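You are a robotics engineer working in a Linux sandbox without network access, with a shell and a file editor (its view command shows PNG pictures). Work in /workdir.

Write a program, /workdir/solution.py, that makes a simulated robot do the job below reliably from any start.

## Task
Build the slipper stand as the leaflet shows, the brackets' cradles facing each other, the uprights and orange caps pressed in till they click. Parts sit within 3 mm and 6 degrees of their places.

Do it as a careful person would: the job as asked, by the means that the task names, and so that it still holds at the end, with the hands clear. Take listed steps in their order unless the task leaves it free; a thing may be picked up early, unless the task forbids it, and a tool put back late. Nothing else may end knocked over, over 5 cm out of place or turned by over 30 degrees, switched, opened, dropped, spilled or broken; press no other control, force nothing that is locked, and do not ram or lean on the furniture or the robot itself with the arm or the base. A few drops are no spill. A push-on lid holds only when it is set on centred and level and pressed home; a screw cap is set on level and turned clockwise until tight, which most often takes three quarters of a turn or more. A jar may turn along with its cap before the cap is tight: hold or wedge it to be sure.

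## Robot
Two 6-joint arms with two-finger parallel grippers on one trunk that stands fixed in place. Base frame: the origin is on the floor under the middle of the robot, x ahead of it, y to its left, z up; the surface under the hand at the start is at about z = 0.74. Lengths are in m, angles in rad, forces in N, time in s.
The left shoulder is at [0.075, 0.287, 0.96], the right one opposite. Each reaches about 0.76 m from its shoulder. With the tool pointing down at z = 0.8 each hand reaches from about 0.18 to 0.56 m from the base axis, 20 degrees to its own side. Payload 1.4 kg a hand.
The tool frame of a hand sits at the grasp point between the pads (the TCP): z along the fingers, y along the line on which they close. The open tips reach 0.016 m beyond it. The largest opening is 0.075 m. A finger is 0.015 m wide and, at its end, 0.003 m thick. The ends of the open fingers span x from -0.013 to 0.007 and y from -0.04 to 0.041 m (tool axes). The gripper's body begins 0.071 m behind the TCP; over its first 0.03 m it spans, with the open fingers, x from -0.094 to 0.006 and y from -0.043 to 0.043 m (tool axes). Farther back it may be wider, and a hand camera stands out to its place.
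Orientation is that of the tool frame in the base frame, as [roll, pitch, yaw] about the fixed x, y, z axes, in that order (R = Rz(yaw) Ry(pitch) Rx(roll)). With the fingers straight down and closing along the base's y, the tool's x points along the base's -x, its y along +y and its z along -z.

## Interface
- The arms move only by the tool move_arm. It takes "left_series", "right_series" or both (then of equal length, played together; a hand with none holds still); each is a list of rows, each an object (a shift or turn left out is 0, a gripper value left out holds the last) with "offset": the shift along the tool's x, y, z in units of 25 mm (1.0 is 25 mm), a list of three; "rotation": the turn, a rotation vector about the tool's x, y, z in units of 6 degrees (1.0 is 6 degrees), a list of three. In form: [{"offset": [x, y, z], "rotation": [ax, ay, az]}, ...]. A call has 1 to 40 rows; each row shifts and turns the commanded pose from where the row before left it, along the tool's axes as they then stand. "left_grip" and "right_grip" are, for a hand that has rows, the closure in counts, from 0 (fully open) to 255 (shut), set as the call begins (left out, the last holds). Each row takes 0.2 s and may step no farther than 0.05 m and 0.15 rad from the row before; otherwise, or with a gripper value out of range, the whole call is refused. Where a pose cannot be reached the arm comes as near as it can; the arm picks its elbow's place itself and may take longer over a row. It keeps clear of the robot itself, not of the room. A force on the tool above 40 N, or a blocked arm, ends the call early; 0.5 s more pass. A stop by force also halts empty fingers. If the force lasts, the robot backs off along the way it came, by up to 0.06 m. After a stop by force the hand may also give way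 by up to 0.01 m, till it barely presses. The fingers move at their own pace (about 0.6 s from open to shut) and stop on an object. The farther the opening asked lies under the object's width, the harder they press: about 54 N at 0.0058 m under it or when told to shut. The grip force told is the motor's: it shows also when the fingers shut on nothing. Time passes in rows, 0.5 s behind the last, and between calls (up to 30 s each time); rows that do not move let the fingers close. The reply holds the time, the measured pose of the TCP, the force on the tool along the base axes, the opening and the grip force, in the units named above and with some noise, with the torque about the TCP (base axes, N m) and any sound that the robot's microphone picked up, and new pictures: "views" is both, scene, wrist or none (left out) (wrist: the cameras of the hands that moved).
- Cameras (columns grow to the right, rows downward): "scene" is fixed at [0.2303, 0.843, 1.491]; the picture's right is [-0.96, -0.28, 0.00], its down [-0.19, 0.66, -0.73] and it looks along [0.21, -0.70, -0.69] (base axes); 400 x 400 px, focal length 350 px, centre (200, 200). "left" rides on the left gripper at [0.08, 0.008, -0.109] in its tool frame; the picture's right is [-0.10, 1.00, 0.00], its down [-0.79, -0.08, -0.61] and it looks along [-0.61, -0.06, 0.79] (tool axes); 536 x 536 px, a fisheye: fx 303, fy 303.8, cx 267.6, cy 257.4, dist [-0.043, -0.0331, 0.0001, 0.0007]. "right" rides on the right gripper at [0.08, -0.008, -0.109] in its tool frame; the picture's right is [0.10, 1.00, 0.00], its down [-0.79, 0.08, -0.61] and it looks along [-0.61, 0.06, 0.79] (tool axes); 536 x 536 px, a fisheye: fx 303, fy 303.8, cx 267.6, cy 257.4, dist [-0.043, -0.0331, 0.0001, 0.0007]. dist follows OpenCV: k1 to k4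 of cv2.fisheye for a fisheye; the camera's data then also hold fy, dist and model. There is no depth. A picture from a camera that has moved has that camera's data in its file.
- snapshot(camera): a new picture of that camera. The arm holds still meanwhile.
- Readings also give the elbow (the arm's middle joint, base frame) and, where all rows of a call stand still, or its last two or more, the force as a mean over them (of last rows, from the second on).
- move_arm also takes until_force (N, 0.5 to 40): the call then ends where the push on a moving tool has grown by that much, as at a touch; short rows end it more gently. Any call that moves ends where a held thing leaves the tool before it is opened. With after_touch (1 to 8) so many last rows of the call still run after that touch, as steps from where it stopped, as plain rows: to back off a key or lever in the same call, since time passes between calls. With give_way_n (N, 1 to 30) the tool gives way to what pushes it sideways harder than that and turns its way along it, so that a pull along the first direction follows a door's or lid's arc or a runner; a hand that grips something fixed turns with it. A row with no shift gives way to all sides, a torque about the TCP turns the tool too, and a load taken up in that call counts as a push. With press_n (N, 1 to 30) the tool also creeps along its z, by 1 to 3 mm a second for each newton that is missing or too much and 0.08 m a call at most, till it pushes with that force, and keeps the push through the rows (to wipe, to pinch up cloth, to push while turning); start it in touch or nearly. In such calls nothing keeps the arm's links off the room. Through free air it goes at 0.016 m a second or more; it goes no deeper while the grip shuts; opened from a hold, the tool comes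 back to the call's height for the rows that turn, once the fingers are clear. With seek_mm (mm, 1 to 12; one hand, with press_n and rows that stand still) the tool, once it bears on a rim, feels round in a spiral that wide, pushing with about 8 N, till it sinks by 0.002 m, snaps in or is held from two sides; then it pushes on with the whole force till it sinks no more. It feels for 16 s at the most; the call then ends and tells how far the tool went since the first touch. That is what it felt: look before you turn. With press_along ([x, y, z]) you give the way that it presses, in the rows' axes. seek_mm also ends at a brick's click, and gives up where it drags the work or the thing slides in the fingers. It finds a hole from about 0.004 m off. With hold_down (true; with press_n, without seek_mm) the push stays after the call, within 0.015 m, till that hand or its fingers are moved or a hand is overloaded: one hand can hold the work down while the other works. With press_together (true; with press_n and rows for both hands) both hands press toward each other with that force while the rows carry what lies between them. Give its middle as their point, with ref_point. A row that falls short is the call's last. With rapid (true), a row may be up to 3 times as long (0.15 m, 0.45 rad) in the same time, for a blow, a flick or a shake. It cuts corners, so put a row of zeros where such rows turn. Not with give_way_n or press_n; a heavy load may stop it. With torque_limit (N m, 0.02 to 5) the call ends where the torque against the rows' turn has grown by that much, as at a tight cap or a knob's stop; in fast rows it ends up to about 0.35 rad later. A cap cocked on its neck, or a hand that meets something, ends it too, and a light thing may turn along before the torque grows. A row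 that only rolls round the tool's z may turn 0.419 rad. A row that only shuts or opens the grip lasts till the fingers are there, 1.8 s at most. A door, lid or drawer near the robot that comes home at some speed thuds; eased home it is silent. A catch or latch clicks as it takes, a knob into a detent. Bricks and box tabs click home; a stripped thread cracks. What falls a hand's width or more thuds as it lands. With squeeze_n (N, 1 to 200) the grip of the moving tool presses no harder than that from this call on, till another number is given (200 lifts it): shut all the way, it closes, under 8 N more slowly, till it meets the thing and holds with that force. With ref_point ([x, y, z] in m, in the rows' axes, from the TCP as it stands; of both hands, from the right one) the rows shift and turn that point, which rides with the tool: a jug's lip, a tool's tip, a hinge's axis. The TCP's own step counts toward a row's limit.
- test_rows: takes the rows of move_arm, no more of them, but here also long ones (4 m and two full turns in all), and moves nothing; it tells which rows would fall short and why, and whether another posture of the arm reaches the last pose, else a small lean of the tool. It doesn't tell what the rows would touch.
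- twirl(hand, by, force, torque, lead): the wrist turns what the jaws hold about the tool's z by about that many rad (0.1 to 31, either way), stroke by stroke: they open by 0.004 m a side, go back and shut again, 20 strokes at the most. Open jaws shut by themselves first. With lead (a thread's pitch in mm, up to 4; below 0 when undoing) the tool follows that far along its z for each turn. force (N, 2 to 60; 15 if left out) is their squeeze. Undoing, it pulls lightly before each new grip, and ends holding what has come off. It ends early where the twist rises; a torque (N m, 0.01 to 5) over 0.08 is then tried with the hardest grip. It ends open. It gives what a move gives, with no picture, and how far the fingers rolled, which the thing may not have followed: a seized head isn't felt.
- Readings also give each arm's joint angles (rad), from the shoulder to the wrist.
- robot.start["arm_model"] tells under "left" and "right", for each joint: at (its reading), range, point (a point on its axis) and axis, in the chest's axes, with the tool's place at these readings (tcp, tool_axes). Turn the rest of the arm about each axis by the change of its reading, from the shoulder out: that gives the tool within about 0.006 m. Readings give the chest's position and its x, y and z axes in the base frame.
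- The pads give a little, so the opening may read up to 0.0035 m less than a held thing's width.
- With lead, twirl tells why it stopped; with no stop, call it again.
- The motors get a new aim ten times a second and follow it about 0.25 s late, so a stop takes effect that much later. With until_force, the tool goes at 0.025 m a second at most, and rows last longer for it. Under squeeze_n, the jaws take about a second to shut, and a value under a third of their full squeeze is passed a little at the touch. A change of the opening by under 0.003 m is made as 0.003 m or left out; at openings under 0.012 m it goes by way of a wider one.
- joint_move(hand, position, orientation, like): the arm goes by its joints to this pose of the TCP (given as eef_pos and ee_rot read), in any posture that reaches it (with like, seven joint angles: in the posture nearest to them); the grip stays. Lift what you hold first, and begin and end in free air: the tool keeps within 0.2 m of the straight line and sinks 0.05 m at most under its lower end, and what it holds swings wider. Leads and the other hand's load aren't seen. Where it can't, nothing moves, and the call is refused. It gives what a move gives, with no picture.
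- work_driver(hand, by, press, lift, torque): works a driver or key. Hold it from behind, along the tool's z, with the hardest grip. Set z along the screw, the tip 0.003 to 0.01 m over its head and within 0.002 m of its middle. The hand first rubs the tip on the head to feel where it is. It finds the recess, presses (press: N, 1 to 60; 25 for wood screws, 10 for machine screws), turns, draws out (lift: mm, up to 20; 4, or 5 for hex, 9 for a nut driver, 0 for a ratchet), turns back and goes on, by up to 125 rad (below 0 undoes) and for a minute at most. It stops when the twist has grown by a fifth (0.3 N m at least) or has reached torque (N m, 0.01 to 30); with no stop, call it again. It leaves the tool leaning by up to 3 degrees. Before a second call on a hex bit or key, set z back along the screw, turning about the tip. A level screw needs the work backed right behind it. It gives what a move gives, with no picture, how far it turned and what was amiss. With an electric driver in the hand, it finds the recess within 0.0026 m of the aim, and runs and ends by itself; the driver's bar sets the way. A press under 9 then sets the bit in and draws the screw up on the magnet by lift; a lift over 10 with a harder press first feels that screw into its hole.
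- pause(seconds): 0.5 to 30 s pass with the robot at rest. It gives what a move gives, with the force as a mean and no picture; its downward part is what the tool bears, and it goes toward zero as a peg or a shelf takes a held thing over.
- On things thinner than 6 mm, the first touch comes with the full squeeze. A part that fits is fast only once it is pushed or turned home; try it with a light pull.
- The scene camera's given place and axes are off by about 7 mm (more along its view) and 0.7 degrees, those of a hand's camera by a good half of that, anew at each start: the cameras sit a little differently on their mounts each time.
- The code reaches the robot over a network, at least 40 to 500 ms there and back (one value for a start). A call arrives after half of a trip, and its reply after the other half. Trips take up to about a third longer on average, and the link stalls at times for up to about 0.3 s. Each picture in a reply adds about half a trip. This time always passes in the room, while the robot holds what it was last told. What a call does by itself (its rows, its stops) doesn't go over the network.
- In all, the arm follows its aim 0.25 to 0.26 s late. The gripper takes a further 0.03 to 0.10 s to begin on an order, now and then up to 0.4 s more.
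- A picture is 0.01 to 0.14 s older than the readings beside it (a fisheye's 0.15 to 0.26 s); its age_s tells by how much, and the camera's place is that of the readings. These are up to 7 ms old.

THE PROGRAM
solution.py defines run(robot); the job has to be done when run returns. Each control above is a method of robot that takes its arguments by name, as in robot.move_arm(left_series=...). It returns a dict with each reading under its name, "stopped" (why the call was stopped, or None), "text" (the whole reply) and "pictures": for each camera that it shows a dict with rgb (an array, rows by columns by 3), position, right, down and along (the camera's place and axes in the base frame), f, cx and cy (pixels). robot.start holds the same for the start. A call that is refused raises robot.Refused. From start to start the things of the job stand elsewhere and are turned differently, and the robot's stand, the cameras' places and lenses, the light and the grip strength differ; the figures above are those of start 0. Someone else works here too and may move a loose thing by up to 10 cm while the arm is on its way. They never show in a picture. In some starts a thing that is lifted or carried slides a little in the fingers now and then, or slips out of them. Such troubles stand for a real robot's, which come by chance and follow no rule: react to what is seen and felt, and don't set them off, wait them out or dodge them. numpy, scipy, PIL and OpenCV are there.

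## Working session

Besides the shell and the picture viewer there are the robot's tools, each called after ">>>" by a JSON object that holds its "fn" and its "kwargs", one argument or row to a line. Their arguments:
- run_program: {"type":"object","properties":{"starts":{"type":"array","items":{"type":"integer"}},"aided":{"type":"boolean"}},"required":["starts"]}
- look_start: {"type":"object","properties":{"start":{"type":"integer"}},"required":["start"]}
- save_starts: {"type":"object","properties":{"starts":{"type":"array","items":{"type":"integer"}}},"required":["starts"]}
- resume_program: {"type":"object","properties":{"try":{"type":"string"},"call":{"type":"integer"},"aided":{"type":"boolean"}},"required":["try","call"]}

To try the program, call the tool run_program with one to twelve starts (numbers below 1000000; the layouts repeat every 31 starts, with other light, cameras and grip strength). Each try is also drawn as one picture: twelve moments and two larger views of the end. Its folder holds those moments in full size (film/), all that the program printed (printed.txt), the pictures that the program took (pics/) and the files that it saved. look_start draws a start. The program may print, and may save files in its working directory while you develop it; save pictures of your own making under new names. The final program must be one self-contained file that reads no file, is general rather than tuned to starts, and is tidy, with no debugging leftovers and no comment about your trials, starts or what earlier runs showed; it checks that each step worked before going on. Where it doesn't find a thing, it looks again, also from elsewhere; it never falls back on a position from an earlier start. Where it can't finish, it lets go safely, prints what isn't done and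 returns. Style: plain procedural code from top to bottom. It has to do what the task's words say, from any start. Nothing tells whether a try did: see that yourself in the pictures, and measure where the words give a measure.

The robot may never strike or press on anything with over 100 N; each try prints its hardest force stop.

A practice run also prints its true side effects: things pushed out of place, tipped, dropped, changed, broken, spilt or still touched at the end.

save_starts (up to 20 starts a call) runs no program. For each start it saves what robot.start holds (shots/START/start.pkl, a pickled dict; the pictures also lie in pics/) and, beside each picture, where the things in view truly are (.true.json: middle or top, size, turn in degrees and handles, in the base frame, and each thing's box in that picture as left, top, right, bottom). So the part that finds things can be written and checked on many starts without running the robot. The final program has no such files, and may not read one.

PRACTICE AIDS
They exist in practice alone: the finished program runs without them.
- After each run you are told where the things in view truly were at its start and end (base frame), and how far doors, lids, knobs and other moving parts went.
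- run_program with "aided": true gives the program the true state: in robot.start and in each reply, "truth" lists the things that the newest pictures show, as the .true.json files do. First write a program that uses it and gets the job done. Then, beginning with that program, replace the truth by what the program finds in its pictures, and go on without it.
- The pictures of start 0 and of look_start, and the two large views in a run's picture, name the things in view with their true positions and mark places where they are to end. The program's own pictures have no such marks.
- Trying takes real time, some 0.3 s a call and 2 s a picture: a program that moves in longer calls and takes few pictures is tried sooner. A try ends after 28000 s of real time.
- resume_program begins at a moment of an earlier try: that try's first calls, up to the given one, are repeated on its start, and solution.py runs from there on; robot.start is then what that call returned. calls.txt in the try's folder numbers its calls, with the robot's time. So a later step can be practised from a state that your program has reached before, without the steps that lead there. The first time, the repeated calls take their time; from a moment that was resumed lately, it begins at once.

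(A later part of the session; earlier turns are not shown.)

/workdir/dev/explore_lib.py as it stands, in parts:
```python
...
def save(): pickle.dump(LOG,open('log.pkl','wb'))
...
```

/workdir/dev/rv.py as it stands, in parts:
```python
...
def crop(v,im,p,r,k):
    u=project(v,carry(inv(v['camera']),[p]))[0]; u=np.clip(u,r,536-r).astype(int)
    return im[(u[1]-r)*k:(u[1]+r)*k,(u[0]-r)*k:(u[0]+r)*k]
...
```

>>> {"fn": "run_program", "kwargs": {
  "starts": [1043,1044,1046,1047,1048,1049,1050,1051,1052,1054,1055,1056]
}}

```text
start 1043: the program ran to its end; ended at 1419 s after 735 calls; force stops 0; side effects: none; picture: runs/027_start1043/film.png
truly, at the start (base frame, m): side bracket middle [0.505, -0.255, 0.772], turned -90.0 degrees; side bracket middle [0.505, -0.314, 0.772], turned 90.0 degrees; shelf rod middle [0.47, 0.181, 0.768], turned 0.0 degrees; shelf rod middle [0.47, 0.236, 0.768], turned 0.0 degrees; shelf rod middle [0.47, 0.291, 0.768], turned 0.0 degrees; shelf rod middle [0.47, 0.346, 0.768], turned 0.0 degrees; upright tube middle [0.505, -0.385, 0.827], turned -90.0 degrees; upright tube middle [0.505, -0.445, 0.827], turned -90.0 degrees; upright tube middle [0.585, -0.385, 0.827], turned -90.0 degrees; upright tube middle [0.585, -0.445, 0.827], turned -90.0 degrees; corner cap middle [0.369, -0.264, 0.764], turned 75.0 degrees; corner cap middle [0.385, -0.362, 0.764], turned -113.0 degrees; corner cap middle [0.444, -0.372, 0.764], turned -110.0 degrees; corner cap middle [0.377, -0.421, 0.764], turned -6.0 degrees; slipper stand bottom middle [0.5, -0.04, 0.775], turned -90.0 degrees; blue football shirt middle [0.666, 0.5, 0.782], its own corners (two of the hem, then the upper outer ends) [[0.602, 0.508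, 0.746], [0.681, 0.524, 0.745], [0.694, 0.427, 0.77], [0.611, 0.551, 0.745]], the middle of its top edge [0.758, 0.44, 0.746], 15% lying open
truly, at the end (base frame, m): side bracket middle [0.499, 0.109, 0.928], turned -90.0 degrees; side bracket middle [0.5, -0.19, 0.928], turned 90.0 degrees; shelf rod middle [0.437, -0.041, 0.929], turned -90.0 degrees; shelf rod middle [0.521, -0.04, 0.929], turned -90.0 degrees; shelf rod middle [0.563, -0.04, 0.929], turned -90.0 degrees; shelf rod middle [0.479, -0.04, 0.929], turned -90.0 degrees; upright tube middle [0.594, 0.109, 0.853], turned -35.0 degrees; upright tube middle [0.594, -0.191, 0.853], turned -69.0 degrees; upright tube middle [0.404, -0.191, 0.853], turned -65.0 degrees; corner cap middle [0.405, -0.191, 0.95], turned 13.0 degrees; corner cap middle [0.595, -0.191, 0.95], turned -42.0 degrees; corner cap middle [0.594, 0.109, 0.95], turned -24.0 degrees
The stand is built.

start 1044: the program ran to its end; ended at 1202 s after 623 calls; force stops 0; side effects: none; picture: runs/027_start1044/film.png
truly, at the start (base frame, m): side bracket middle [0.455, -0.156, 0.772], turned -90.0 degrees; side bracket middle [0.455, -0.214, 0.772], turned 90.0 degrees; shelf rod middle [0.42, 0.281, 0.768], turned 0.0 degrees; shelf rod middle [0.42, 0.336, 0.768], turned 0.0 degrees; shelf rod middle [0.42, 0.391, 0.768], turned 0.0 degrees; shelf rod middle [0.42, 0.446, 0.768], turned 0.0 degrees; upright tube middle [0.455, -0.285, 0.827], turned -90.0 degrees; upright tube middle [0.455, -0.345, 0.827], turned -90.0 degrees; upright tube middle [0.535, -0.285, 0.827], turned -90.0 degrees; upright tube middle [0.535, -0.345, 0.827], turned -90.0 degrees; corner cap middle [0.387, -0.332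, 0.764], turned -88.0 degrees; corner cap middle [0.49, -0.267, 0.764], turned 38.0 degrees; corner cap middle [0.359, -0.371, 0.764], turned -81.0 degrees; corner cap middle [0.489, -0.319, 0.764], turned 74.0 degrees; slipper stand bottom middle [0.45, 0.06, 0.775], turned -90.0 degrees; slipper stand board middle [0.42, 0.06, 0.755], turned -90.0 degrees
truly, at the end (base frame, m): side bracket middle [0.453, 0.21, 0.928], turned -91.0 degrees; side bracket middle [0.451, -0.089, 0.928], turned 90.0 degrees; shelf rod middle [0.389, 0.06, 0.929], turned -91.0 degrees; shelf rod middle [0.515, 0.06, 0.929], turned -91.0 degrees; shelf rod middle [0.473, 0.06, 0.929], turned -90.0 degrees; shelf rod middle [0.431, 0.06, 0.929], turned -90.0 degrees; upright tube middle [0.355, -0.089, 0.853], turned -27.0 degrees; upright tube middle [0.545, -0.091, 0.853], turned -60.0 degrees; corner cap middle [0.356, -0.089, 0.95], turned -51.0 degrees; corner cap middle [0.546, -0.09, 0.95], turned 47.0 degrees; corner cap middle [0.548, 0.209, 0.95], turned 11.0 degrees; corner cap middle [0.358, 0.211, 0.95], turned 89.0 degrees
The stand is built.

start 1046: the program ran to its end; ended at 1141 s after 612 calls; force stops 0; side effects: none; picture: runs/027_start1046/film.png
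truly, at the start (base frame, m): side bracket middle [0.535, -0.196, 0.772], turned -94.0 degrees; side bracket middle [0.505, -0.264, 0.772], turned 90.0 degrees; shelf rod middle [0.47, 0.231, 0.768], turned 0.0 degrees; shelf rod middle [0.47, 0.286, 0.768], turned 0.0 degrees; shelf rod middle [0.47, 0.341, 0.768], turned 0.0 degrees; shelf rod middle [0.47, 0.396, 0.768], turned 0.0 degrees; upright tube middle [0.505, -0.335, 0.827], turned -90.0 degrees; upright tube middle [0.505, -0.395, 0.827], turned -90.0 degrees; upright tube middle [0.585, -0.335, 0.827], turned -90.0 degrees; upright tube middle [0.585, -0.395, 0.827], turned -90.0 degrees; corner cap middle [0.391, -0.422, 0.764], turned 130.0 degrees; corner cap middle [0.428, -0.338, 0.764], turned -7.0 degrees; corner cap middle [0.547, -0.374, 0.764], turned -174.0 degrees; corner cap middle [0.446, -0.381, 0.764], turned 45.0 degrees; blue football shirt middle [0.666, 0.55, 0.782], its own corners (two of the hem, then the upper outer ends) [[0.602, 0.557, 0.746], [0.681, 0.574, 0.745], [0.694, 0.476, 0.77], [0.611, 0.601, 0.745]], the middle of its top edge [0.759, 0.49, 0.746], 15% lying open
truly, at the end (base frame, m): side bracket middle [0.496, 0.155, 0.928], turned -89.0 degrees; side bracket middle [0.504, -0.144, 0.928], turned 92.0 degrees; shelf rod middle [0.437, 0.005, 0.929], turned -89.0 degrees; shelf rod middle [0.564, 0.008, 0.929], turned -89.0 degrees; shelf rod middle [0.521, 0.007, 0.929], turned -89.0 degrees; shelf rod middle [0.48, 0.006, 0.929], turned -89.0 degrees; upright tube middle [0.591, 0.158, 0.853], turned -39.0 degrees; upright tube middle [0.401, 0.153, 0.853], turned -17.0 degrees; upright tube middle [0.599, -0.142, 0.853], turned -67.0 degrees; upright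 tube middle [0.409, -0.147, 0.853], turned -45.0 degrees; corner cap middle [0.409, -0.147, 0.95], turned 150.0 degrees; corner cap middle [0.591, 0.158, 0.95], turned 114.0 degrees; corner cap middle [0.599, -0.142, 0.95], turned -157.0 degrees; corner cap middle [0.401, 0.154, 0.95], turned 111.0 degrees
The stand is built.

start 1047: the program ran to its end; ended at 1277 s after 652 calls; force stops 0; side effects: none; picture: runs/027_start1047/film.png
truly, at the start (base frame, m): side bracket middle [0.505, -0.105, 0.772], turned -90.0 degrees; side bracket middle [0.505, -0.164, 0.772], turned 90.0 degrees; shelf rod middle [0.47, 0.331, 0.768], turned 0.0 degrees; shelf rod middle [0.47, 0.386, 0.768], turned 0.0 degrees; shelf rod middle [0.47, 0.441, 0.768], turned 0.0 degrees; shelf rod middle [0.47, 0.496, 0.768], turned 0.0 degrees; upright tube middle [0.505, -0.235, 0.827], turned -90.0 degrees; upright tube middle [0.505, -0.295, 0.827], turned -90.0 degrees; upright tube middle [0.585, -0.235, 0.827], turned -90.0 degrees; upright tube middle [0.585, -0.295, 0.827], turned -90.0 degrees; corner cap middle [0.393, -0.226, 0.764], turned 1.0 degrees; corner cap middle [0.445, -0.208, 0.764], turned -154.0 degrees; corner cap middle [0.452, -0.307, 0.764], turned -23.0 degrees; corner cap middle [0.341, -0.196, 0.764], turned -155.0 degrees; stiff brush middle [0.222, -0.848, 0.802], turned 79.0 degrees; slipper stand bottom middle [0.5, 0.11, 0.775], turned -90.0 degrees
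truly, at the end (base frame, m): side bracket middle [0.503, 0.26, 0.928], turned -91.0 degrees; side bracket middle [0.498, -0.039, 0.928], turned 89.0 degrees; shelf rod middle [0.437, 0.113, 0.929], turned -91.0 degrees; shelf rod middle [0.563, 0.111, 0.929], turned -91.0 degrees; shelf rod middle [0.521, 0.112, 0.929], turned -91.0 degrees; shelf rod middle [0.48, 0.112, 0.929], turned -91.0 degrees; upright tube middle [0.598, 0.259, 0.853], turned -35.0 degrees; upright tube middle [0.408, 0.262, 0.853], turned -31.0 degrees; upright tube middle [0.403, -0.038, 0.853], turned -63.0 degrees; upright tube middle [0.593, -0.041, 0.853], turned -72.0 degrees; corner cap middle [0.598, 0.259, 0.95], turned 63.0 degrees; corner cap middle [0.403, -0.038, 0.95], turned -125.0 degrees; corner cap middle [0.593, -0.04, 0.95], turned -9.0 degrees; corner cap middle [0.408, 0.263, 0.95], turned -83.0 degrees
The stand is built.

start 1048: the program ran to its end; ended at 1188 s after 594 calls; force stops 0; side effects: none; picture: runs/027_start1048/film.png
truly, at the start (base frame, m): side bracket middle [0.388, -0.092, 0.772], turned 91.0 degrees; side bracket middle [0.405, -0.164, 0.772], turned 90.0 degrees; shelf rod middle [0.37, 0.331, 0.768], turned 0.0 degrees; shelf rod middle [0.37, 0.386, 0.768], turned 0.0 degrees; shelf rod middle [0.37, 0.441, 0.768], turned 0.0 degrees; shelf rod middle [0.37, 0.496, 0.768], turned 0.0 degrees; upright tube middle [0.405, -0.235, 0.827], turned -90.0 degrees; upright tube middle [0.405, -0.295, 0.827], turned -90.0 degrees; upright tube middle [0.485, -0.235, 0.827], turned -90.0 degrees; upright tube middle [0.485, -0.295, 0.827], turned -90.0 degrees; corner cap middle [0.312, -0.291, 0.764], turned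 -118.0 degrees; corner cap middle [0.249, -0.142, 0.764], turned 65.0 degrees; corner cap middle [0.343, -0.213, 0.764], turned -5.0 degrees; corner cap middle [0.299, -0.235, 0.764], turned -170.0 degrees; slipper stand bottom middle [0.4, 0.11, 0.775], turned -90.0 degrees; slipper stand board middle [0.37, 0.11, 0.755], turned -90.0 degrees
truly, at the end (base frame, m): side bracket middle [0.402, 0.261, 0.928], turned -91.0 degrees; side bracket middle [0.394, -0.038, 0.928], turned 89.0 degrees; shelf rod middle [0.335, 0.114, 0.929], turned -91.0 degrees; shelf rod middle [0.461, 0.111, 0.929], turned -91.0 degrees; shelf rod middle [0.419, 0.112, 0.929], turned -91.0 degrees; shelf rod middle [0.377, 0.113, 0.929], turned -91.0 degrees; upright tube middle [0.496, 0.259, 0.853], turned -36.0 degrees; upright tube middle [0.489, -0.041, 0.853], turned -24.0 degrees; upright tube middle [0.306, 0.263, 0.853], turned -11.0 degrees; upright tube middle [0.299, -0.037, 0.853], turned -64.0 degrees; corner cap middle [0.299, -0.036, 0.95], turned -127.0 degrees; corner cap middle [0.497, 0.259, 0.95], turned 144.0 degrees; corner cap middle [0.489, -0.041, 0.95], turned -31.0 degrees; corner cap middle [0.307, 0.263, 0.95], turned -88.0 degrees; slipper stand bottom middle [0.397, 0.111, 0.775], turned -91.0 degrees; slipper stand board middle [0.37, 0.11, 0.755], turned -90.0 degrees
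The stand is built.

start 1049: the program ran to its end; ended at 1206 s after 630 calls; force stops 0; side effects: none; picture: runs/027_start1049/film.png
truly, at the start (base frame, m): side bracket middle [0.505, -0.155, 0.772], turned -90.0 degrees; side bracket middle [0.444, -0.311, 0.77], turned 178.0 degrees; shelf rod middle [0.47, 0.281, 0.768], turned 0.0 degrees; shelf rod middle [0.47, 0.336, 0.768], turned 0.0 degrees; shelf rod middle [0.47, 0.391, 0.768], turned 0.0 degrees; shelf rod middle [0.47, 0.446, 0.768], turned 0.0 degrees; upright tube middle [0.505, -0.285, 0.827], turned -90.0 degrees; upright tube middle [0.505, -0.345, 0.827], turned -90.0 degrees; upright tube middle [0.585, -0.285, 0.827], turned -90.0 degrees; upright tube middle [0.585, -0.345, 0.827], turned -90.0 degrees; corner cap middle [0.533, -0.242, 0.764], turned 93.0 degrees; corner cap middle [0.541, -0.301, 0.764], turned -47.0 degrees; corner cap middle [0.38, -0.212, 0.764], turned 72.0 degrees; corner cap middle [0.506, -0.455, 0.751], turned -164.0 degrees; slipper stand bottom middle [0.5, 0.06, 0.775], turned -90.0 degrees; slipper stand board middle [0.47, 0.06, 0.755], turned -90.0 degrees
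truly, at the end (base frame, m): side bracket middle [0.501, 0.21, 0.928], turned -91.0 degrees; side bracket middle [0.493, -0.089, 0.928], turned 89.0 degrees; shelf rod middle [0.434, 0.063, 0.929], turned -91.0 degrees; shelf rod middle [0.559, 0.059, 0.929], turned -92.0 degrees; shelf rod middle [0.517, 0.06, 0.929], turned -92.0 degrees; shelf rod middle [0.476, 0.062, 0.929], turned -91.0 degrees; upright tube middle [0.406, 0.212, 0.853], turned -41.0 degrees; upright tube middle [0.595, 0.208, 0.853], turned 2.0 degrees; upright tube middle [0.588, -0.092, 0.853], turned -72.0 degrees; upright tube middle [0.398, -0.088, 0.853], turned -49.0 degrees; corner cap middle [0.588, -0.092, 0.95], turned 101.0 degrees; corner cap middle [0.398, -0.087, 0.95], turned 170.0 degrees; corner cap middle [0.596, 0.208, 0.95], turned 95.0 degrees; corner cap middle [0.406, 0.213, 0.95], turned -177.0 degrees
The stand is built.

start 1050: the program ran to its end; ended at 1206 s after 683 calls; force stops 0; side effects: none; picture: runs/027_start1050/film.png
truly, at the start (base frame, m): side bracket middle [0.405, -0.055, 0.772], turned -90.0 degrees; side bracket middle [0.405, -0.114, 0.772], turned 90.0 degrees; shelf rod middle [0.37, 0.381, 0.768], turned 0.0 degrees; shelf rod middle [0.37, 0.436, 0.768], turned 0.0 degrees; shelf rod middle [0.37, 0.491, 0.768], turned 0.0 degrees; shelf rod middle [0.37, 0.546, 0.768], turned 0.0 degrees; upright tube middle [0.405, -0.185, 0.827], turned -90.0 degrees; upright tube middle [0.405, -0.245, 0.827], turned -90.0 degrees; upright tube middle [0.485, -0.185, 0.827], turned -90.0 degrees; upright tube middle [0.485, -0.245, 0.827], turned -90.0 degrees; corner cap middle [0.262, -0.077, 0.764], turned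 166.0 degrees; corner cap middle [0.343, -0.269, 0.764], turned -70.0 degrees; corner cap middle [0.324, -0.191, 0.764], turned -134.0 degrees; corner cap middle [0.267, -0.272, 0.764], turned -71.0 degrees; slipper stand bottom middle [0.4, 0.16, 0.775], turned -90.0 degrees; slipper stand board middle [0.37, 0.16, 0.755], turned -90.0 degrees
truly, at the end (base frame, m): side bracket middle [0.4, 0.31, 0.928], turned -90.0 degrees; side bracket middle [0.4, 0.012, 0.928], turned 90.0 degrees; shelf rod middle [0.337, 0.161, 0.929], turned -90.0 degrees; shelf rod middle [0.463, 0.162, 0.929], turned -90.0 degrees; shelf rod middle [0.421, 0.162, 0.929], turned -90.0 degrees; shelf rod middle [0.379, 0.161, 0.929], turned -90.0 degrees; upright tube middle [0.494, 0.311, 0.853], turned -30.0 degrees; upright tube middle [0.305, 0.01, 0.853], turned 162.0 degrees; upright tube middle [0.304, 0.31, 0.853], turned -9.0 degrees; upright tube middle [0.495, 0.011, 0.853], turned -70.0 degrees; corner cap middle [0.305, 0.31, 0.95], turned -123.0 degrees; corner cap middle [0.305, 0.011, 0.95], turned -156.0 degrees; corner cap middle [0.495, 0.311, 0.95], turned -84.0 degrees; corner cap middle [0.495, 0.011, 0.95], turned -24.0 degrees; slipper stand bottom middle [0.4, 0.161, 0.775], turned -90.0 degrees; slipper stand board middle [0.37, 0.16, 0.755], turned -90.0 degrees
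The stand is built.

start 1051: the program ran to its end; ended at 1191 s after 630 calls; force stops 0; side effects: none; picture: runs/027_start1051/film.png
truly, at the start (base frame, m): side bracket middle [0.555, -0.206, 0.772], turned -90.0 degrees; side bracket middle [0.555, -0.264, 0.772], turned 90.0 degrees; shelf rod middle [0.52, 0.231, 0.768], turned 0.0 degrees; shelf rod middle [0.52, 0.286, 0.768], turned 0.0 degrees; shelf rod middle [0.52, 0.341, 0.768], turned 0.0 degrees; shelf rod middle [0.52, 0.396, 0.768], turned 0.0 degrees; upright tube middle [0.555, -0.335, 0.827], turned -90.0 degrees; upright tube middle [0.555, -0.395, 0.827], turned -90.0 degrees; upright tube middle [0.635, -0.335, 0.827], turned -90.0 degrees; upright tube middle [0.635, -0.395, 0.827], turned -90.0 degrees; corner cap middle [0.395, -0.215, 0.768], turned -90.0 degrees; corner cap middle [0.467, -0.418, 0.764], turned 23.0 degrees; corner cap middle [0.52, -0.421, 0.764], turned 84.0 degrees; corner cap middle [0.509, -0.307, 0.764], turned -29.0 degrees; slipper stand bottom middle [0.55, 0.01, 0.775], turned -90.0 degrees; slipper stand board middle [0.52, 0.01, 0.755], turned -90.0 degrees
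truly, at the end (base frame, m): side bracket middle [0.551, 0.16, 0.928], turned -90.0 degrees; side bracket middle [0.551, -0.138, 0.928], turned 90.0 degrees; shelf rod middle [0.488, 0.012, 0.929], turned -90.0 degrees; shelf rod middle [0.615, 0.012, 0.929], turned -90.0 degrees; shelf rod middle [0.573, 0.012, 0.929], turned -90.0 degrees; shelf rod middle [0.53, 0.012, 0.929], turned -90.0 degrees; upright tube middle [0.646, 0.161, 0.853], turned -17.0 degrees; upright tube middle [0.456, 0.161, 0.853], turned -29.0 degrees; upright tube middle [0.646, -0.139, 0.853], turned -70.0 degrees; upright tube middle [0.456, -0.139, 0.853], turned -66.0 degrees; corner cap middle [0.646, 0.161, 0.95], turned -59.0 degrees; corner cap middle [0.456, 0.161, 0.95], turned 81.0 degrees; corner cap middle [0.646, -0.139, 0.95], turned 100.0 degrees; corner cap middle [0.456, -0.139, 0.95], turned -7.0 degrees
The stand is built.

start 1052: the program ran to its end; ended at 1184 s after 577 calls; force stops 0; side effects: none; picture: runs/027_start1052/film.png
truly, at the start (base frame, m): side bracket middle [0.455, -0.056, 0.772], turned -90.0 degrees; side bracket middle [0.455, -0.114, 0.772], turned 90.0 degrees; shelf rod middle [0.42, 0.381, 0.768], turned 0.0 degrees; shelf rod middle [0.42, 0.436, 0.768], turned 0.0 degrees; shelf rod middle [0.42, 0.491, 0.768], turned 0.0 degrees; shelf rod middle [0.42, 0.546, 0.768], turned 0.0 degrees; upright tube middle [0.455, -0.185, 0.827], turned -90.0 degrees; upright tube middle [0.455, -0.245, 0.827], turned -90.0 degrees; upright tube middle [0.535, -0.185, 0.827], turned -90.0 degrees; upright tube middle [0.535, -0.245, 0.827], turned -90.0 degrees; corner cap middle [0.353, -0.178, 0.764], turned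 -24.0 degrees; corner cap middle [0.295, -0.125, 0.768], turned -90.0 degrees; corner cap middle [0.383, -0.233, 0.764], turned 141.0 degrees; corner cap middle [0.487, -0.244, 0.764], turned 179.0 degrees; slipper stand bottom middle [0.45, 0.16, 0.775], turned -90.0 degrees; slipper stand board middle [0.42, 0.16, 0.755], turned -90.0 degrees
truly, at the end (base frame, m): side bracket middle [0.444, 0.309, 0.928], turned -89.0 degrees; side bracket middle [0.451, 0.01, 0.928], turned 91.0 degrees; shelf rod middle [0.385, 0.16, 0.929], turned -89.0 degrees; shelf rod middle [0.51, 0.162, 0.929], turned -89.0 degrees; shelf rod middle [0.469, 0.162, 0.929], turned -89.0 degrees; shelf rod middle [0.427, 0.161, 0.929], turned -89.0 degrees; upright tube middle [0.349, 0.308, 0.853], turned -54.0 degrees; upright tube middle [0.356, 0.008, 0.853], turned -44.0 degrees; upright tube middle [0.546, 0.012, 0.853], turned -69.0 degrees; corner cap middle [0.539, 0.312, 0.95], turned 26.0 degrees; corner cap middle [0.546, 0.012, 0.95], turned -58.0 degrees; corner cap middle [0.349, 0.308, 0.95], turned -150.0 degrees; corner cap middle [0.356, 0.008, 0.95], turned -135.0 degrees; slipper stand bottom middle [0.447, 0.16, 0.775], turned -89.0 degrees; slipper stand board middle [0.42, 0.16, 0.755], turned -90.0 degrees
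The stand is built.

start 1054: the program ran to its end; ended at 1607 s after 695 calls; force stops 0; side effects: none; picture: runs/027_start1054/film.png
truly, at the start (base frame, m): side bracket middle [0.618, -0.089, 0.752], turned 5.0 degrees; side bracket middle [0.455, -0.114, 0.772], turned 90.0 degrees; shelf rod middle [0.42, 0.381, 0.768], turned 0.0 degrees; shelf rod middle [0.42, 0.436, 0.768], turned 0.0 degrees; shelf rod middle [0.42, 0.491, 0.768], turned 0.0 degrees; shelf rod middle [0.42, 0.546, 0.768], turned 0.0 degrees; upright tube middle [0.455, -0.185, 0.827], turned -90.0 degrees; upright tube middle [0.455, -0.245, 0.827], turned -90.0 degrees; upright tube middle [0.535, -0.185, 0.827], turned -90.0 degrees; upright tube middle [0.535, -0.245, 0.827], turned -90.0 degrees; corner cap middle [0.396, -0.195, 0.764], turned 113.0 degrees; corner cap middle [0.343, -0.085, 0.764], turned 58.0 degrees; corner cap middle [0.336, -0.179, 0.764], turned 24.0 degrees; corner cap middle [0.277, -0.136, 0.764], turned -152.0 degrees; slipper stand bottom middle [0.45, 0.16, 0.775], turned -90.0 degrees; slipper stand board middle [0.42, 0.16, 0.755], turned -90.0 degrees
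truly, at the end (base frame, m): side bracket middle [0.449, 0.31, 0.928], turned -90.0 degrees; side bracket middle [0.449, 0.011, 0.928], turned 90.0 degrees; shelf rod middle [0.386, 0.161, 0.929], turned -90.0 degrees; shelf rod middle [0.511, 0.161, 0.929], turned -90.0 degrees; shelf rod middle [0.47, 0.161, 0.929], turned -90.0 degrees; shelf rod middle [0.428, 0.161, 0.929], turned -90.0 degrees; upright tube middle [0.543, 0.311, 0.853], turned -34.0 degrees; upright tube middle [0.353, 0.311, 0.853], turned -24.0 degrees; upright tube middle [0.353, 0.011, 0.853], turned -45.0 degrees; upright tube middle [0.543, 0.011, 0.853], turned -75.0 degrees; corner cap middle [0.354, 0.311, 0.95], turned -176.0 degrees; corner cap middle [0.544, 0.011, 0.95], turned 7.0 degrees; corner cap middle [0.544, 0.311, 0.95], turned 76.0 degrees; corner cap middle [0.354, 0.011, 0.95], turned -2.0 degrees; slipper stand bottom middle [0.448, 0.161, 0.775], turned -90.0 degrees; slipper stand board middle [0.42, 0.16, 0.755], turned -90.0 degrees
The stand is built.

start 1055: the program ran to its end; ended at 1317 s after 612 calls; force stops 0; side effects: none; picture: runs/027_start1055/film.png
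truly, at the start (base frame, m): side bracket middle [0.455, -0.156, 0.772], turned -90.0 degrees; side bracket middle [0.455, -0.214, 0.772], turned 90.0 degrees; shelf rod middle [0.42, 0.281, 0.768], turned 0.0 degrees; shelf rod middle [0.42, 0.336, 0.768], turned 0.0 degrees; shelf rod middle [0.42, 0.391, 0.768], turned 0.0 degrees; shelf rod middle [0.42, 0.446, 0.768], turned 0.0 degrees; upright tube middle [0.455, -0.285, 0.827], turned -90.0 degrees; upright tube middle [0.455, -0.345, 0.827], turned -90.0 degrees; upright tube middle [0.535, -0.285, 0.827], turned -90.0 degrees; upright tube middle [0.535, -0.345, 0.827], turned -90.0 degrees; corner cap middle [0.317, -0.186, 0.764], turned 38.0 degrees; corner cap middle [0.404, -0.314, 0.764], turned -165.0 degrees; corner cap middle [0.332, -0.363, 0.764], turned 177.0 degrees; corner cap middle [0.316, -0.293, 0.764], turned 69.0 degrees; blue football shirt middle [0.616, 0.6, 0.782], its own corners (two of the hem, then the upper outer ends) [[0.552, 0.607, 0.746], [0.631, 0.624, 0.745], [0.644, 0.526, 0.77], [0.561, 0.651, 0.745]], the middle of its top edge [0.709, 0.54, 0.746], 15% lying open; slipper stand bottom middle [0.45, 0.06, 0.775], turned -90.0 degrees
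truly, at the end (base frame, m): side bracket middle [0.455, 0.213, 0.928], turned -90.0 degrees; side bracket middle [0.455, -0.085, 0.928], turned 90.0 degrees; shelf rod middle [0.392, 0.065, 0.929], turned -90.0 degrees; shelf rod middle [0.518, 0.064, 0.929], turned -90.0 degrees; shelf rod middle [0.476, 0.065, 0.929], turned -90.0 degrees; shelf rod middle [0.434, 0.065, 0.929], turned -90.0 degrees; upright tube middle [0.36, 0.214, 0.853], turned -40.0 degrees; upright tube middle [0.55, -0.086, 0.853], turned -59.0 degrees; upright tube middle [0.36, -0.086, 0.853], turned -73.0 degrees; corner cap middle [0.55, 0.214, 0.95], turned 87.0 degrees; corner cap middle [0.36, 0.214, 0.95], turned -130.0 degrees; corner cap middle [0.55, -0.086, 0.95], turned -97.0 degrees; corner cap middle [0.36, -0.086, 0.95], turned 136.0 degrees
The stand is built.

start 1056: the program ran to its end; ended at 1309 s after 613 calls; force stops 0; side effects: none; picture: runs/027_start1056/film.png
truly, at the start (base frame, m): side bracket middle [0.238, -0.239, 0.768], turned 8.0 degrees; side bracket middle [0.455, -0.164, 0.772], turned 90.0 degrees; shelf rod middle [0.42, 0.331, 0.768], turned 0.0 degrees; shelf rod middle [0.42, 0.386, 0.768], turned 0.0 degrees; shelf rod middle [0.42, 0.441, 0.768], turned 0.0 degrees; shelf rod middle [0.42, 0.496, 0.768], turned 0.0 degrees; upright tube middle [0.455, -0.235, 0.827], turned -90.0 degrees; upright tube middle [0.455, -0.295, 0.827], turned -90.0 degrees; upright tube middle [0.535, -0.235, 0.827], turned -90.0 degrees; upright tube middle [0.535, -0.295, 0.827], turned -90.0 degrees; corner cap middle [0.343, -0.121, 0.764], turned -32.0 degrees; corner cap middle [0.383, -0.208, 0.764], turned -115.0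 degrees; corner cap middle [0.398, -0.285, 0.764], turned 45.0 degrees; corner cap middle [0.328, -0.262, 0.764], turned 35.0 degrees; slipper stand bottom middle [0.45, 0.11, 0.775], turned -90.0 degrees; slipper stand board middle [0.42, 0.11, 0.755], turned -90.0 degrees
truly, at the end (base frame, m): side bracket middle [0.451, 0.261, 0.928], turned -90.0 degrees; side bracket middle [0.45, -0.038, 0.928], turned 90.0 degrees; shelf rod middle [0.387, 0.112, 0.929], turned -90.0 degrees; shelf rod middle [0.514, 0.112, 0.929], turned -90.0 degrees; shelf rod middle [0.472, 0.112, 0.929], turned -90.0 degrees; shelf rod middle [0.43, 0.112, 0.929], turned -90.0 degrees; upright tube middle [0.546, 0.261, 0.853], turned -38.0 degrees; upright tube middle [0.356, 0.262, 0.853], turned -24.0 degrees; upright tube middle [0.355, -0.038, 0.853], turned -37.0 degrees; upright tube middle [0.545, -0.039, 0.853], turned -71.0 degrees; corner cap middle [0.356, 0.261, 0.95], turned 21.0 degrees; corner cap middle [0.546, 0.261, 0.95], turned -53.0 degrees; corner cap middle [0.545, -0.039, 0.95], turned 105.0 degrees; corner cap middle [0.355, -0.038, 0.95], turned 30.0 degrees; slipper stand bottom middle [0.45, 0.111, 0.775], turned -90.0 degrees
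The stand is built.
```

```bash
cd /workdir; ls runs/027_start1043/film; ls runs/027_start1043/pics | tail -3; awk '{$1="";$2="";print}' runs/027_*/calls.txt | sed 's/[0-9.-]\+/N/g' | cut -c1-140 | sort | uniq -c | sort -rn | head; cat runs/027_start1043/printed.txt; python - <<'E'
import glob
from PIL import Image, ImageDraw
ds=sorted(glob.glob('/workdir/runs/027_*'))
W=Image.new('RGB',(4*400,3*400))
for i,d in enumerate(ds):
    f=sorted(glob.glob(d+'/film/*'))
    f=[x for x in f if x.endswith(('png','jpg'))]
    if i==0: print([(x.split('/')[-1],Image.open(x).size) for x in f])
E
```

```text
00_0s.png
01_45s.png
02_108s.png
03_155s.png
04_231s.png
05_319s.png
06_450s.png
07_627s.png
08_872s.png
09_1034s.png
10_1208s.png
11_1419s.png
784_right.png
786_right.json
786_right.png
   5811   s move_arm
   1824   s snapshot
     21   s joint_move
The stand is built.
[('00_0s.png', (640, 400)), ('01_45s.png', (640, 400)), ('02_108s.png', (640, 400)), ('03_155s.png', (640, 400)), ('04_231s.png', (640, 400)), ('05_319s.png', (640, 400)), ('06_450s.png', (640, 400)), ('07_627s.png', (640, 400)), ('08_872s.png', (640, 400)), ('09_1034s.png', (640, 400)), ('10_1208s.png', (640, 400)), ('11_1419s.png', (640, 400))]
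```

View /workdir/runs/027_start1043/film.png

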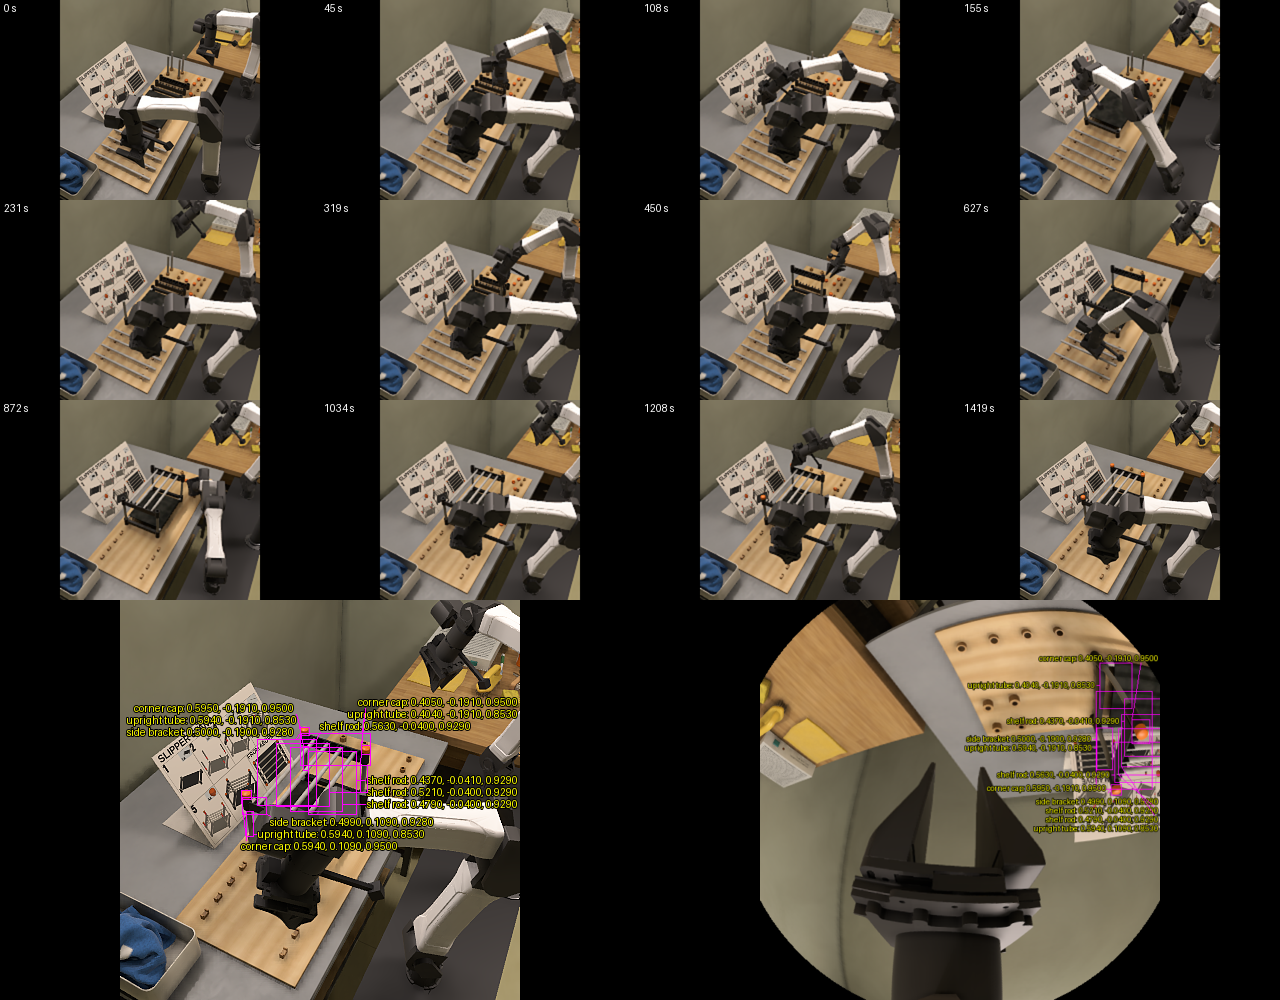

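```bash
cd /workdir; python - <<'E'
import glob,re
from PIL import Image, ImageDraw
ds=sorted(glob.glob('/workdir/runs/027_*'))
def last(d,n):
    f=sorted(glob.glob(d+'/pics/*.png'),key=lambda x:int(re.match(r'\d+',x.split('/')[-1]).group()))
    return f[-n:]
W=Image.new('RGB',(6*320,4*320))
for i,d in enumerate(ds):
    for k,f in enumerate(last(d,2)):
        im=Image.open(f).convert('RGB').crop((68,0,468,400)).resize((320,320),Image.LANCZOS); ImageDraw.Draw(im).text((4,4),d[-4:]+' '+f.split('/')[-1],fill=(255,255,0))
        W.paste(im,(((2*i+k)%6)*320,((2*i+k)//6)*320))
W.save('v/a.png')
W=Image.new('RGB',(2*800,800))
for k,f in enumerate(last(ds[0],2)): W.paste(Image.open(f).convert('RGB').resize((800,800),Image.LANCZOS),(800*k,0))
W.save('v/b.png')
E
```

```text
(no output)
```

View /workdir/v/a.png

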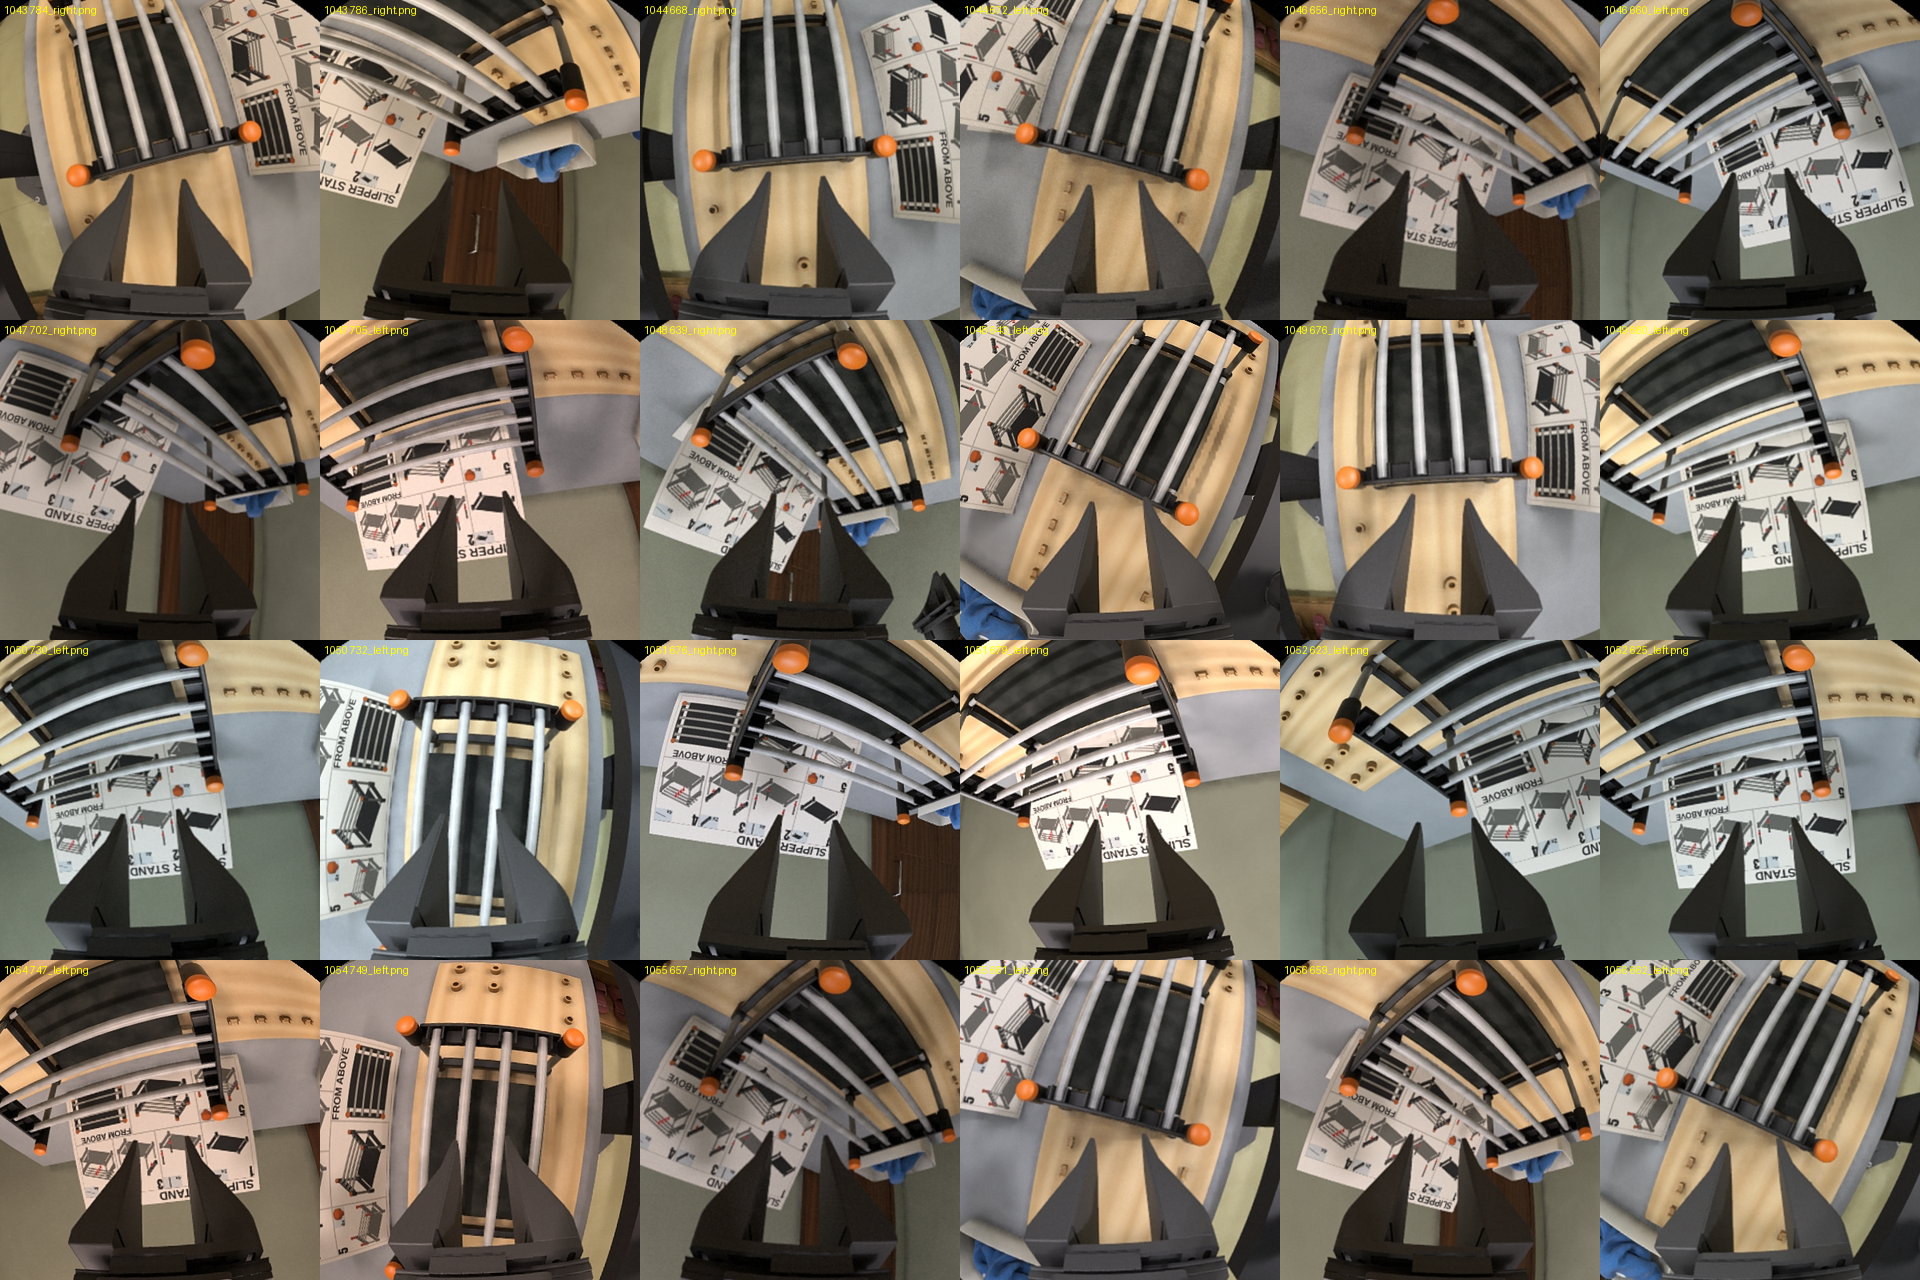

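View /workdir/v/b.png

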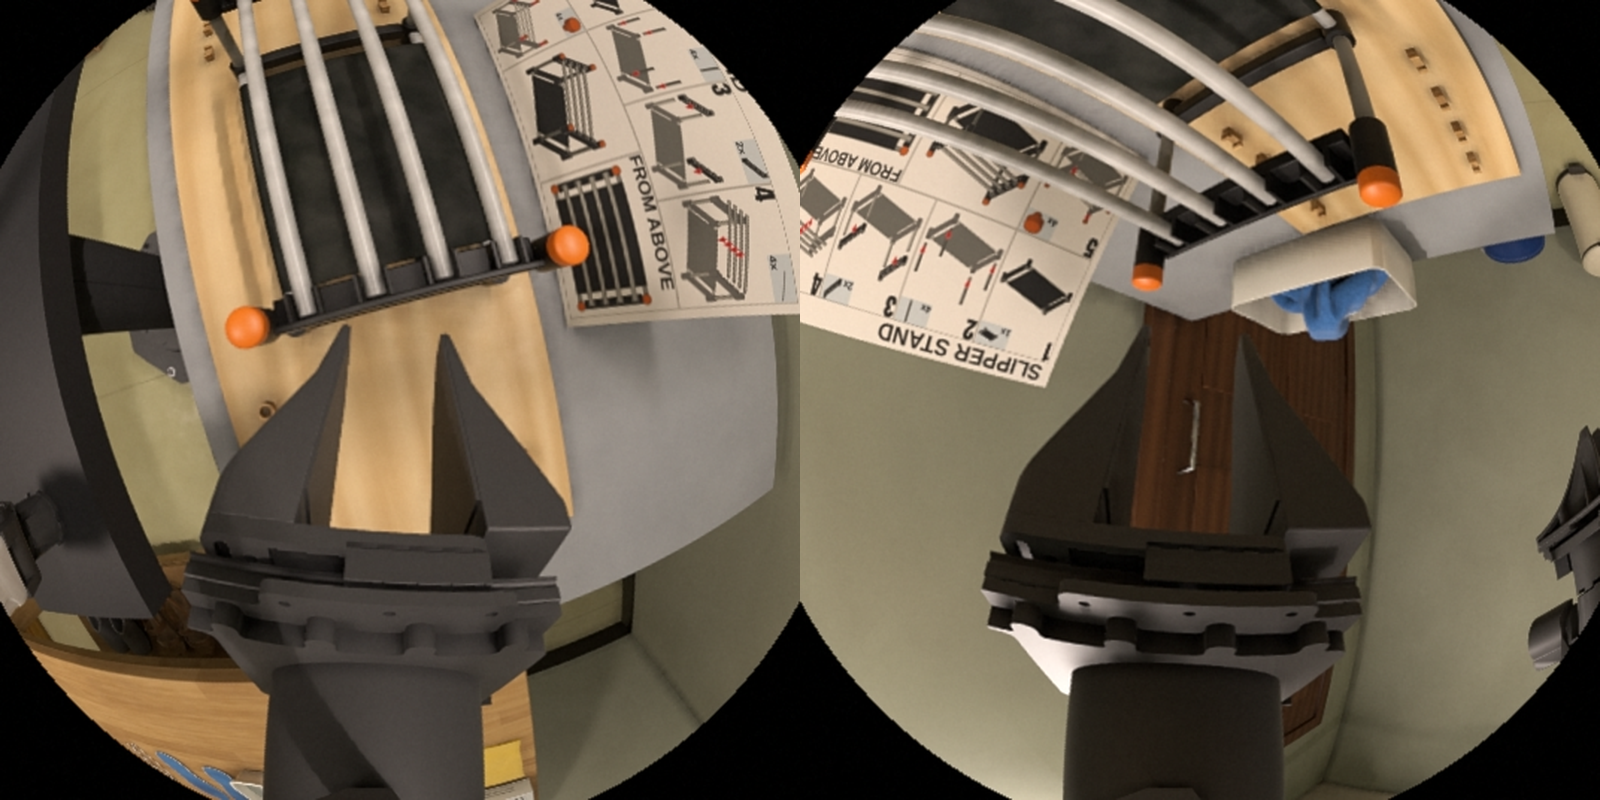

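```bash
cd /workdir; cat > dev/sheet.py <<'E'
import glob,re,sys
from PIL import Image, ImageDraw
d,a,b,step=sys.argv[1],*map(int,sys.argv[2:5])
num=lambda x:int(re.match(r'\d+',x.split('/')[-1]).group())
f=[x for x in sorted(glob.glob('/workdir/runs/'+d+'/pics/*.png'),key=num) if a<=num(x)<=b][::step]
S=190; W=Image.new('RGB',(10*S,S*((len(f)+9)//10)))
for i,x in enumerate(f):
    im=Image.open(x).convert('RGB').crop((68,0,468,400)).resize((S,S),Image.LANCZOS); ImageDraw.Draw(im).text((2,S-12),x.split('/')[-1][:-4],fill=(255,255,0)); W.paste(im,(i%10*S,i//10*S))
W.save('/workdir/v/a.png'); print(len(f))
E
for d in runs/027_*; do echo -n "${d: -4}:$(ls $d/pics/*.png | wc -l) "; done; python dev/sheet.py 027_start1054 150 470 1
```

```text
1043:178 1044:152 1046:153 1047:155 1048:144 1049:160 1050:154 1051:149 1052:147 1054:178 1055:143 1056:147 79
```

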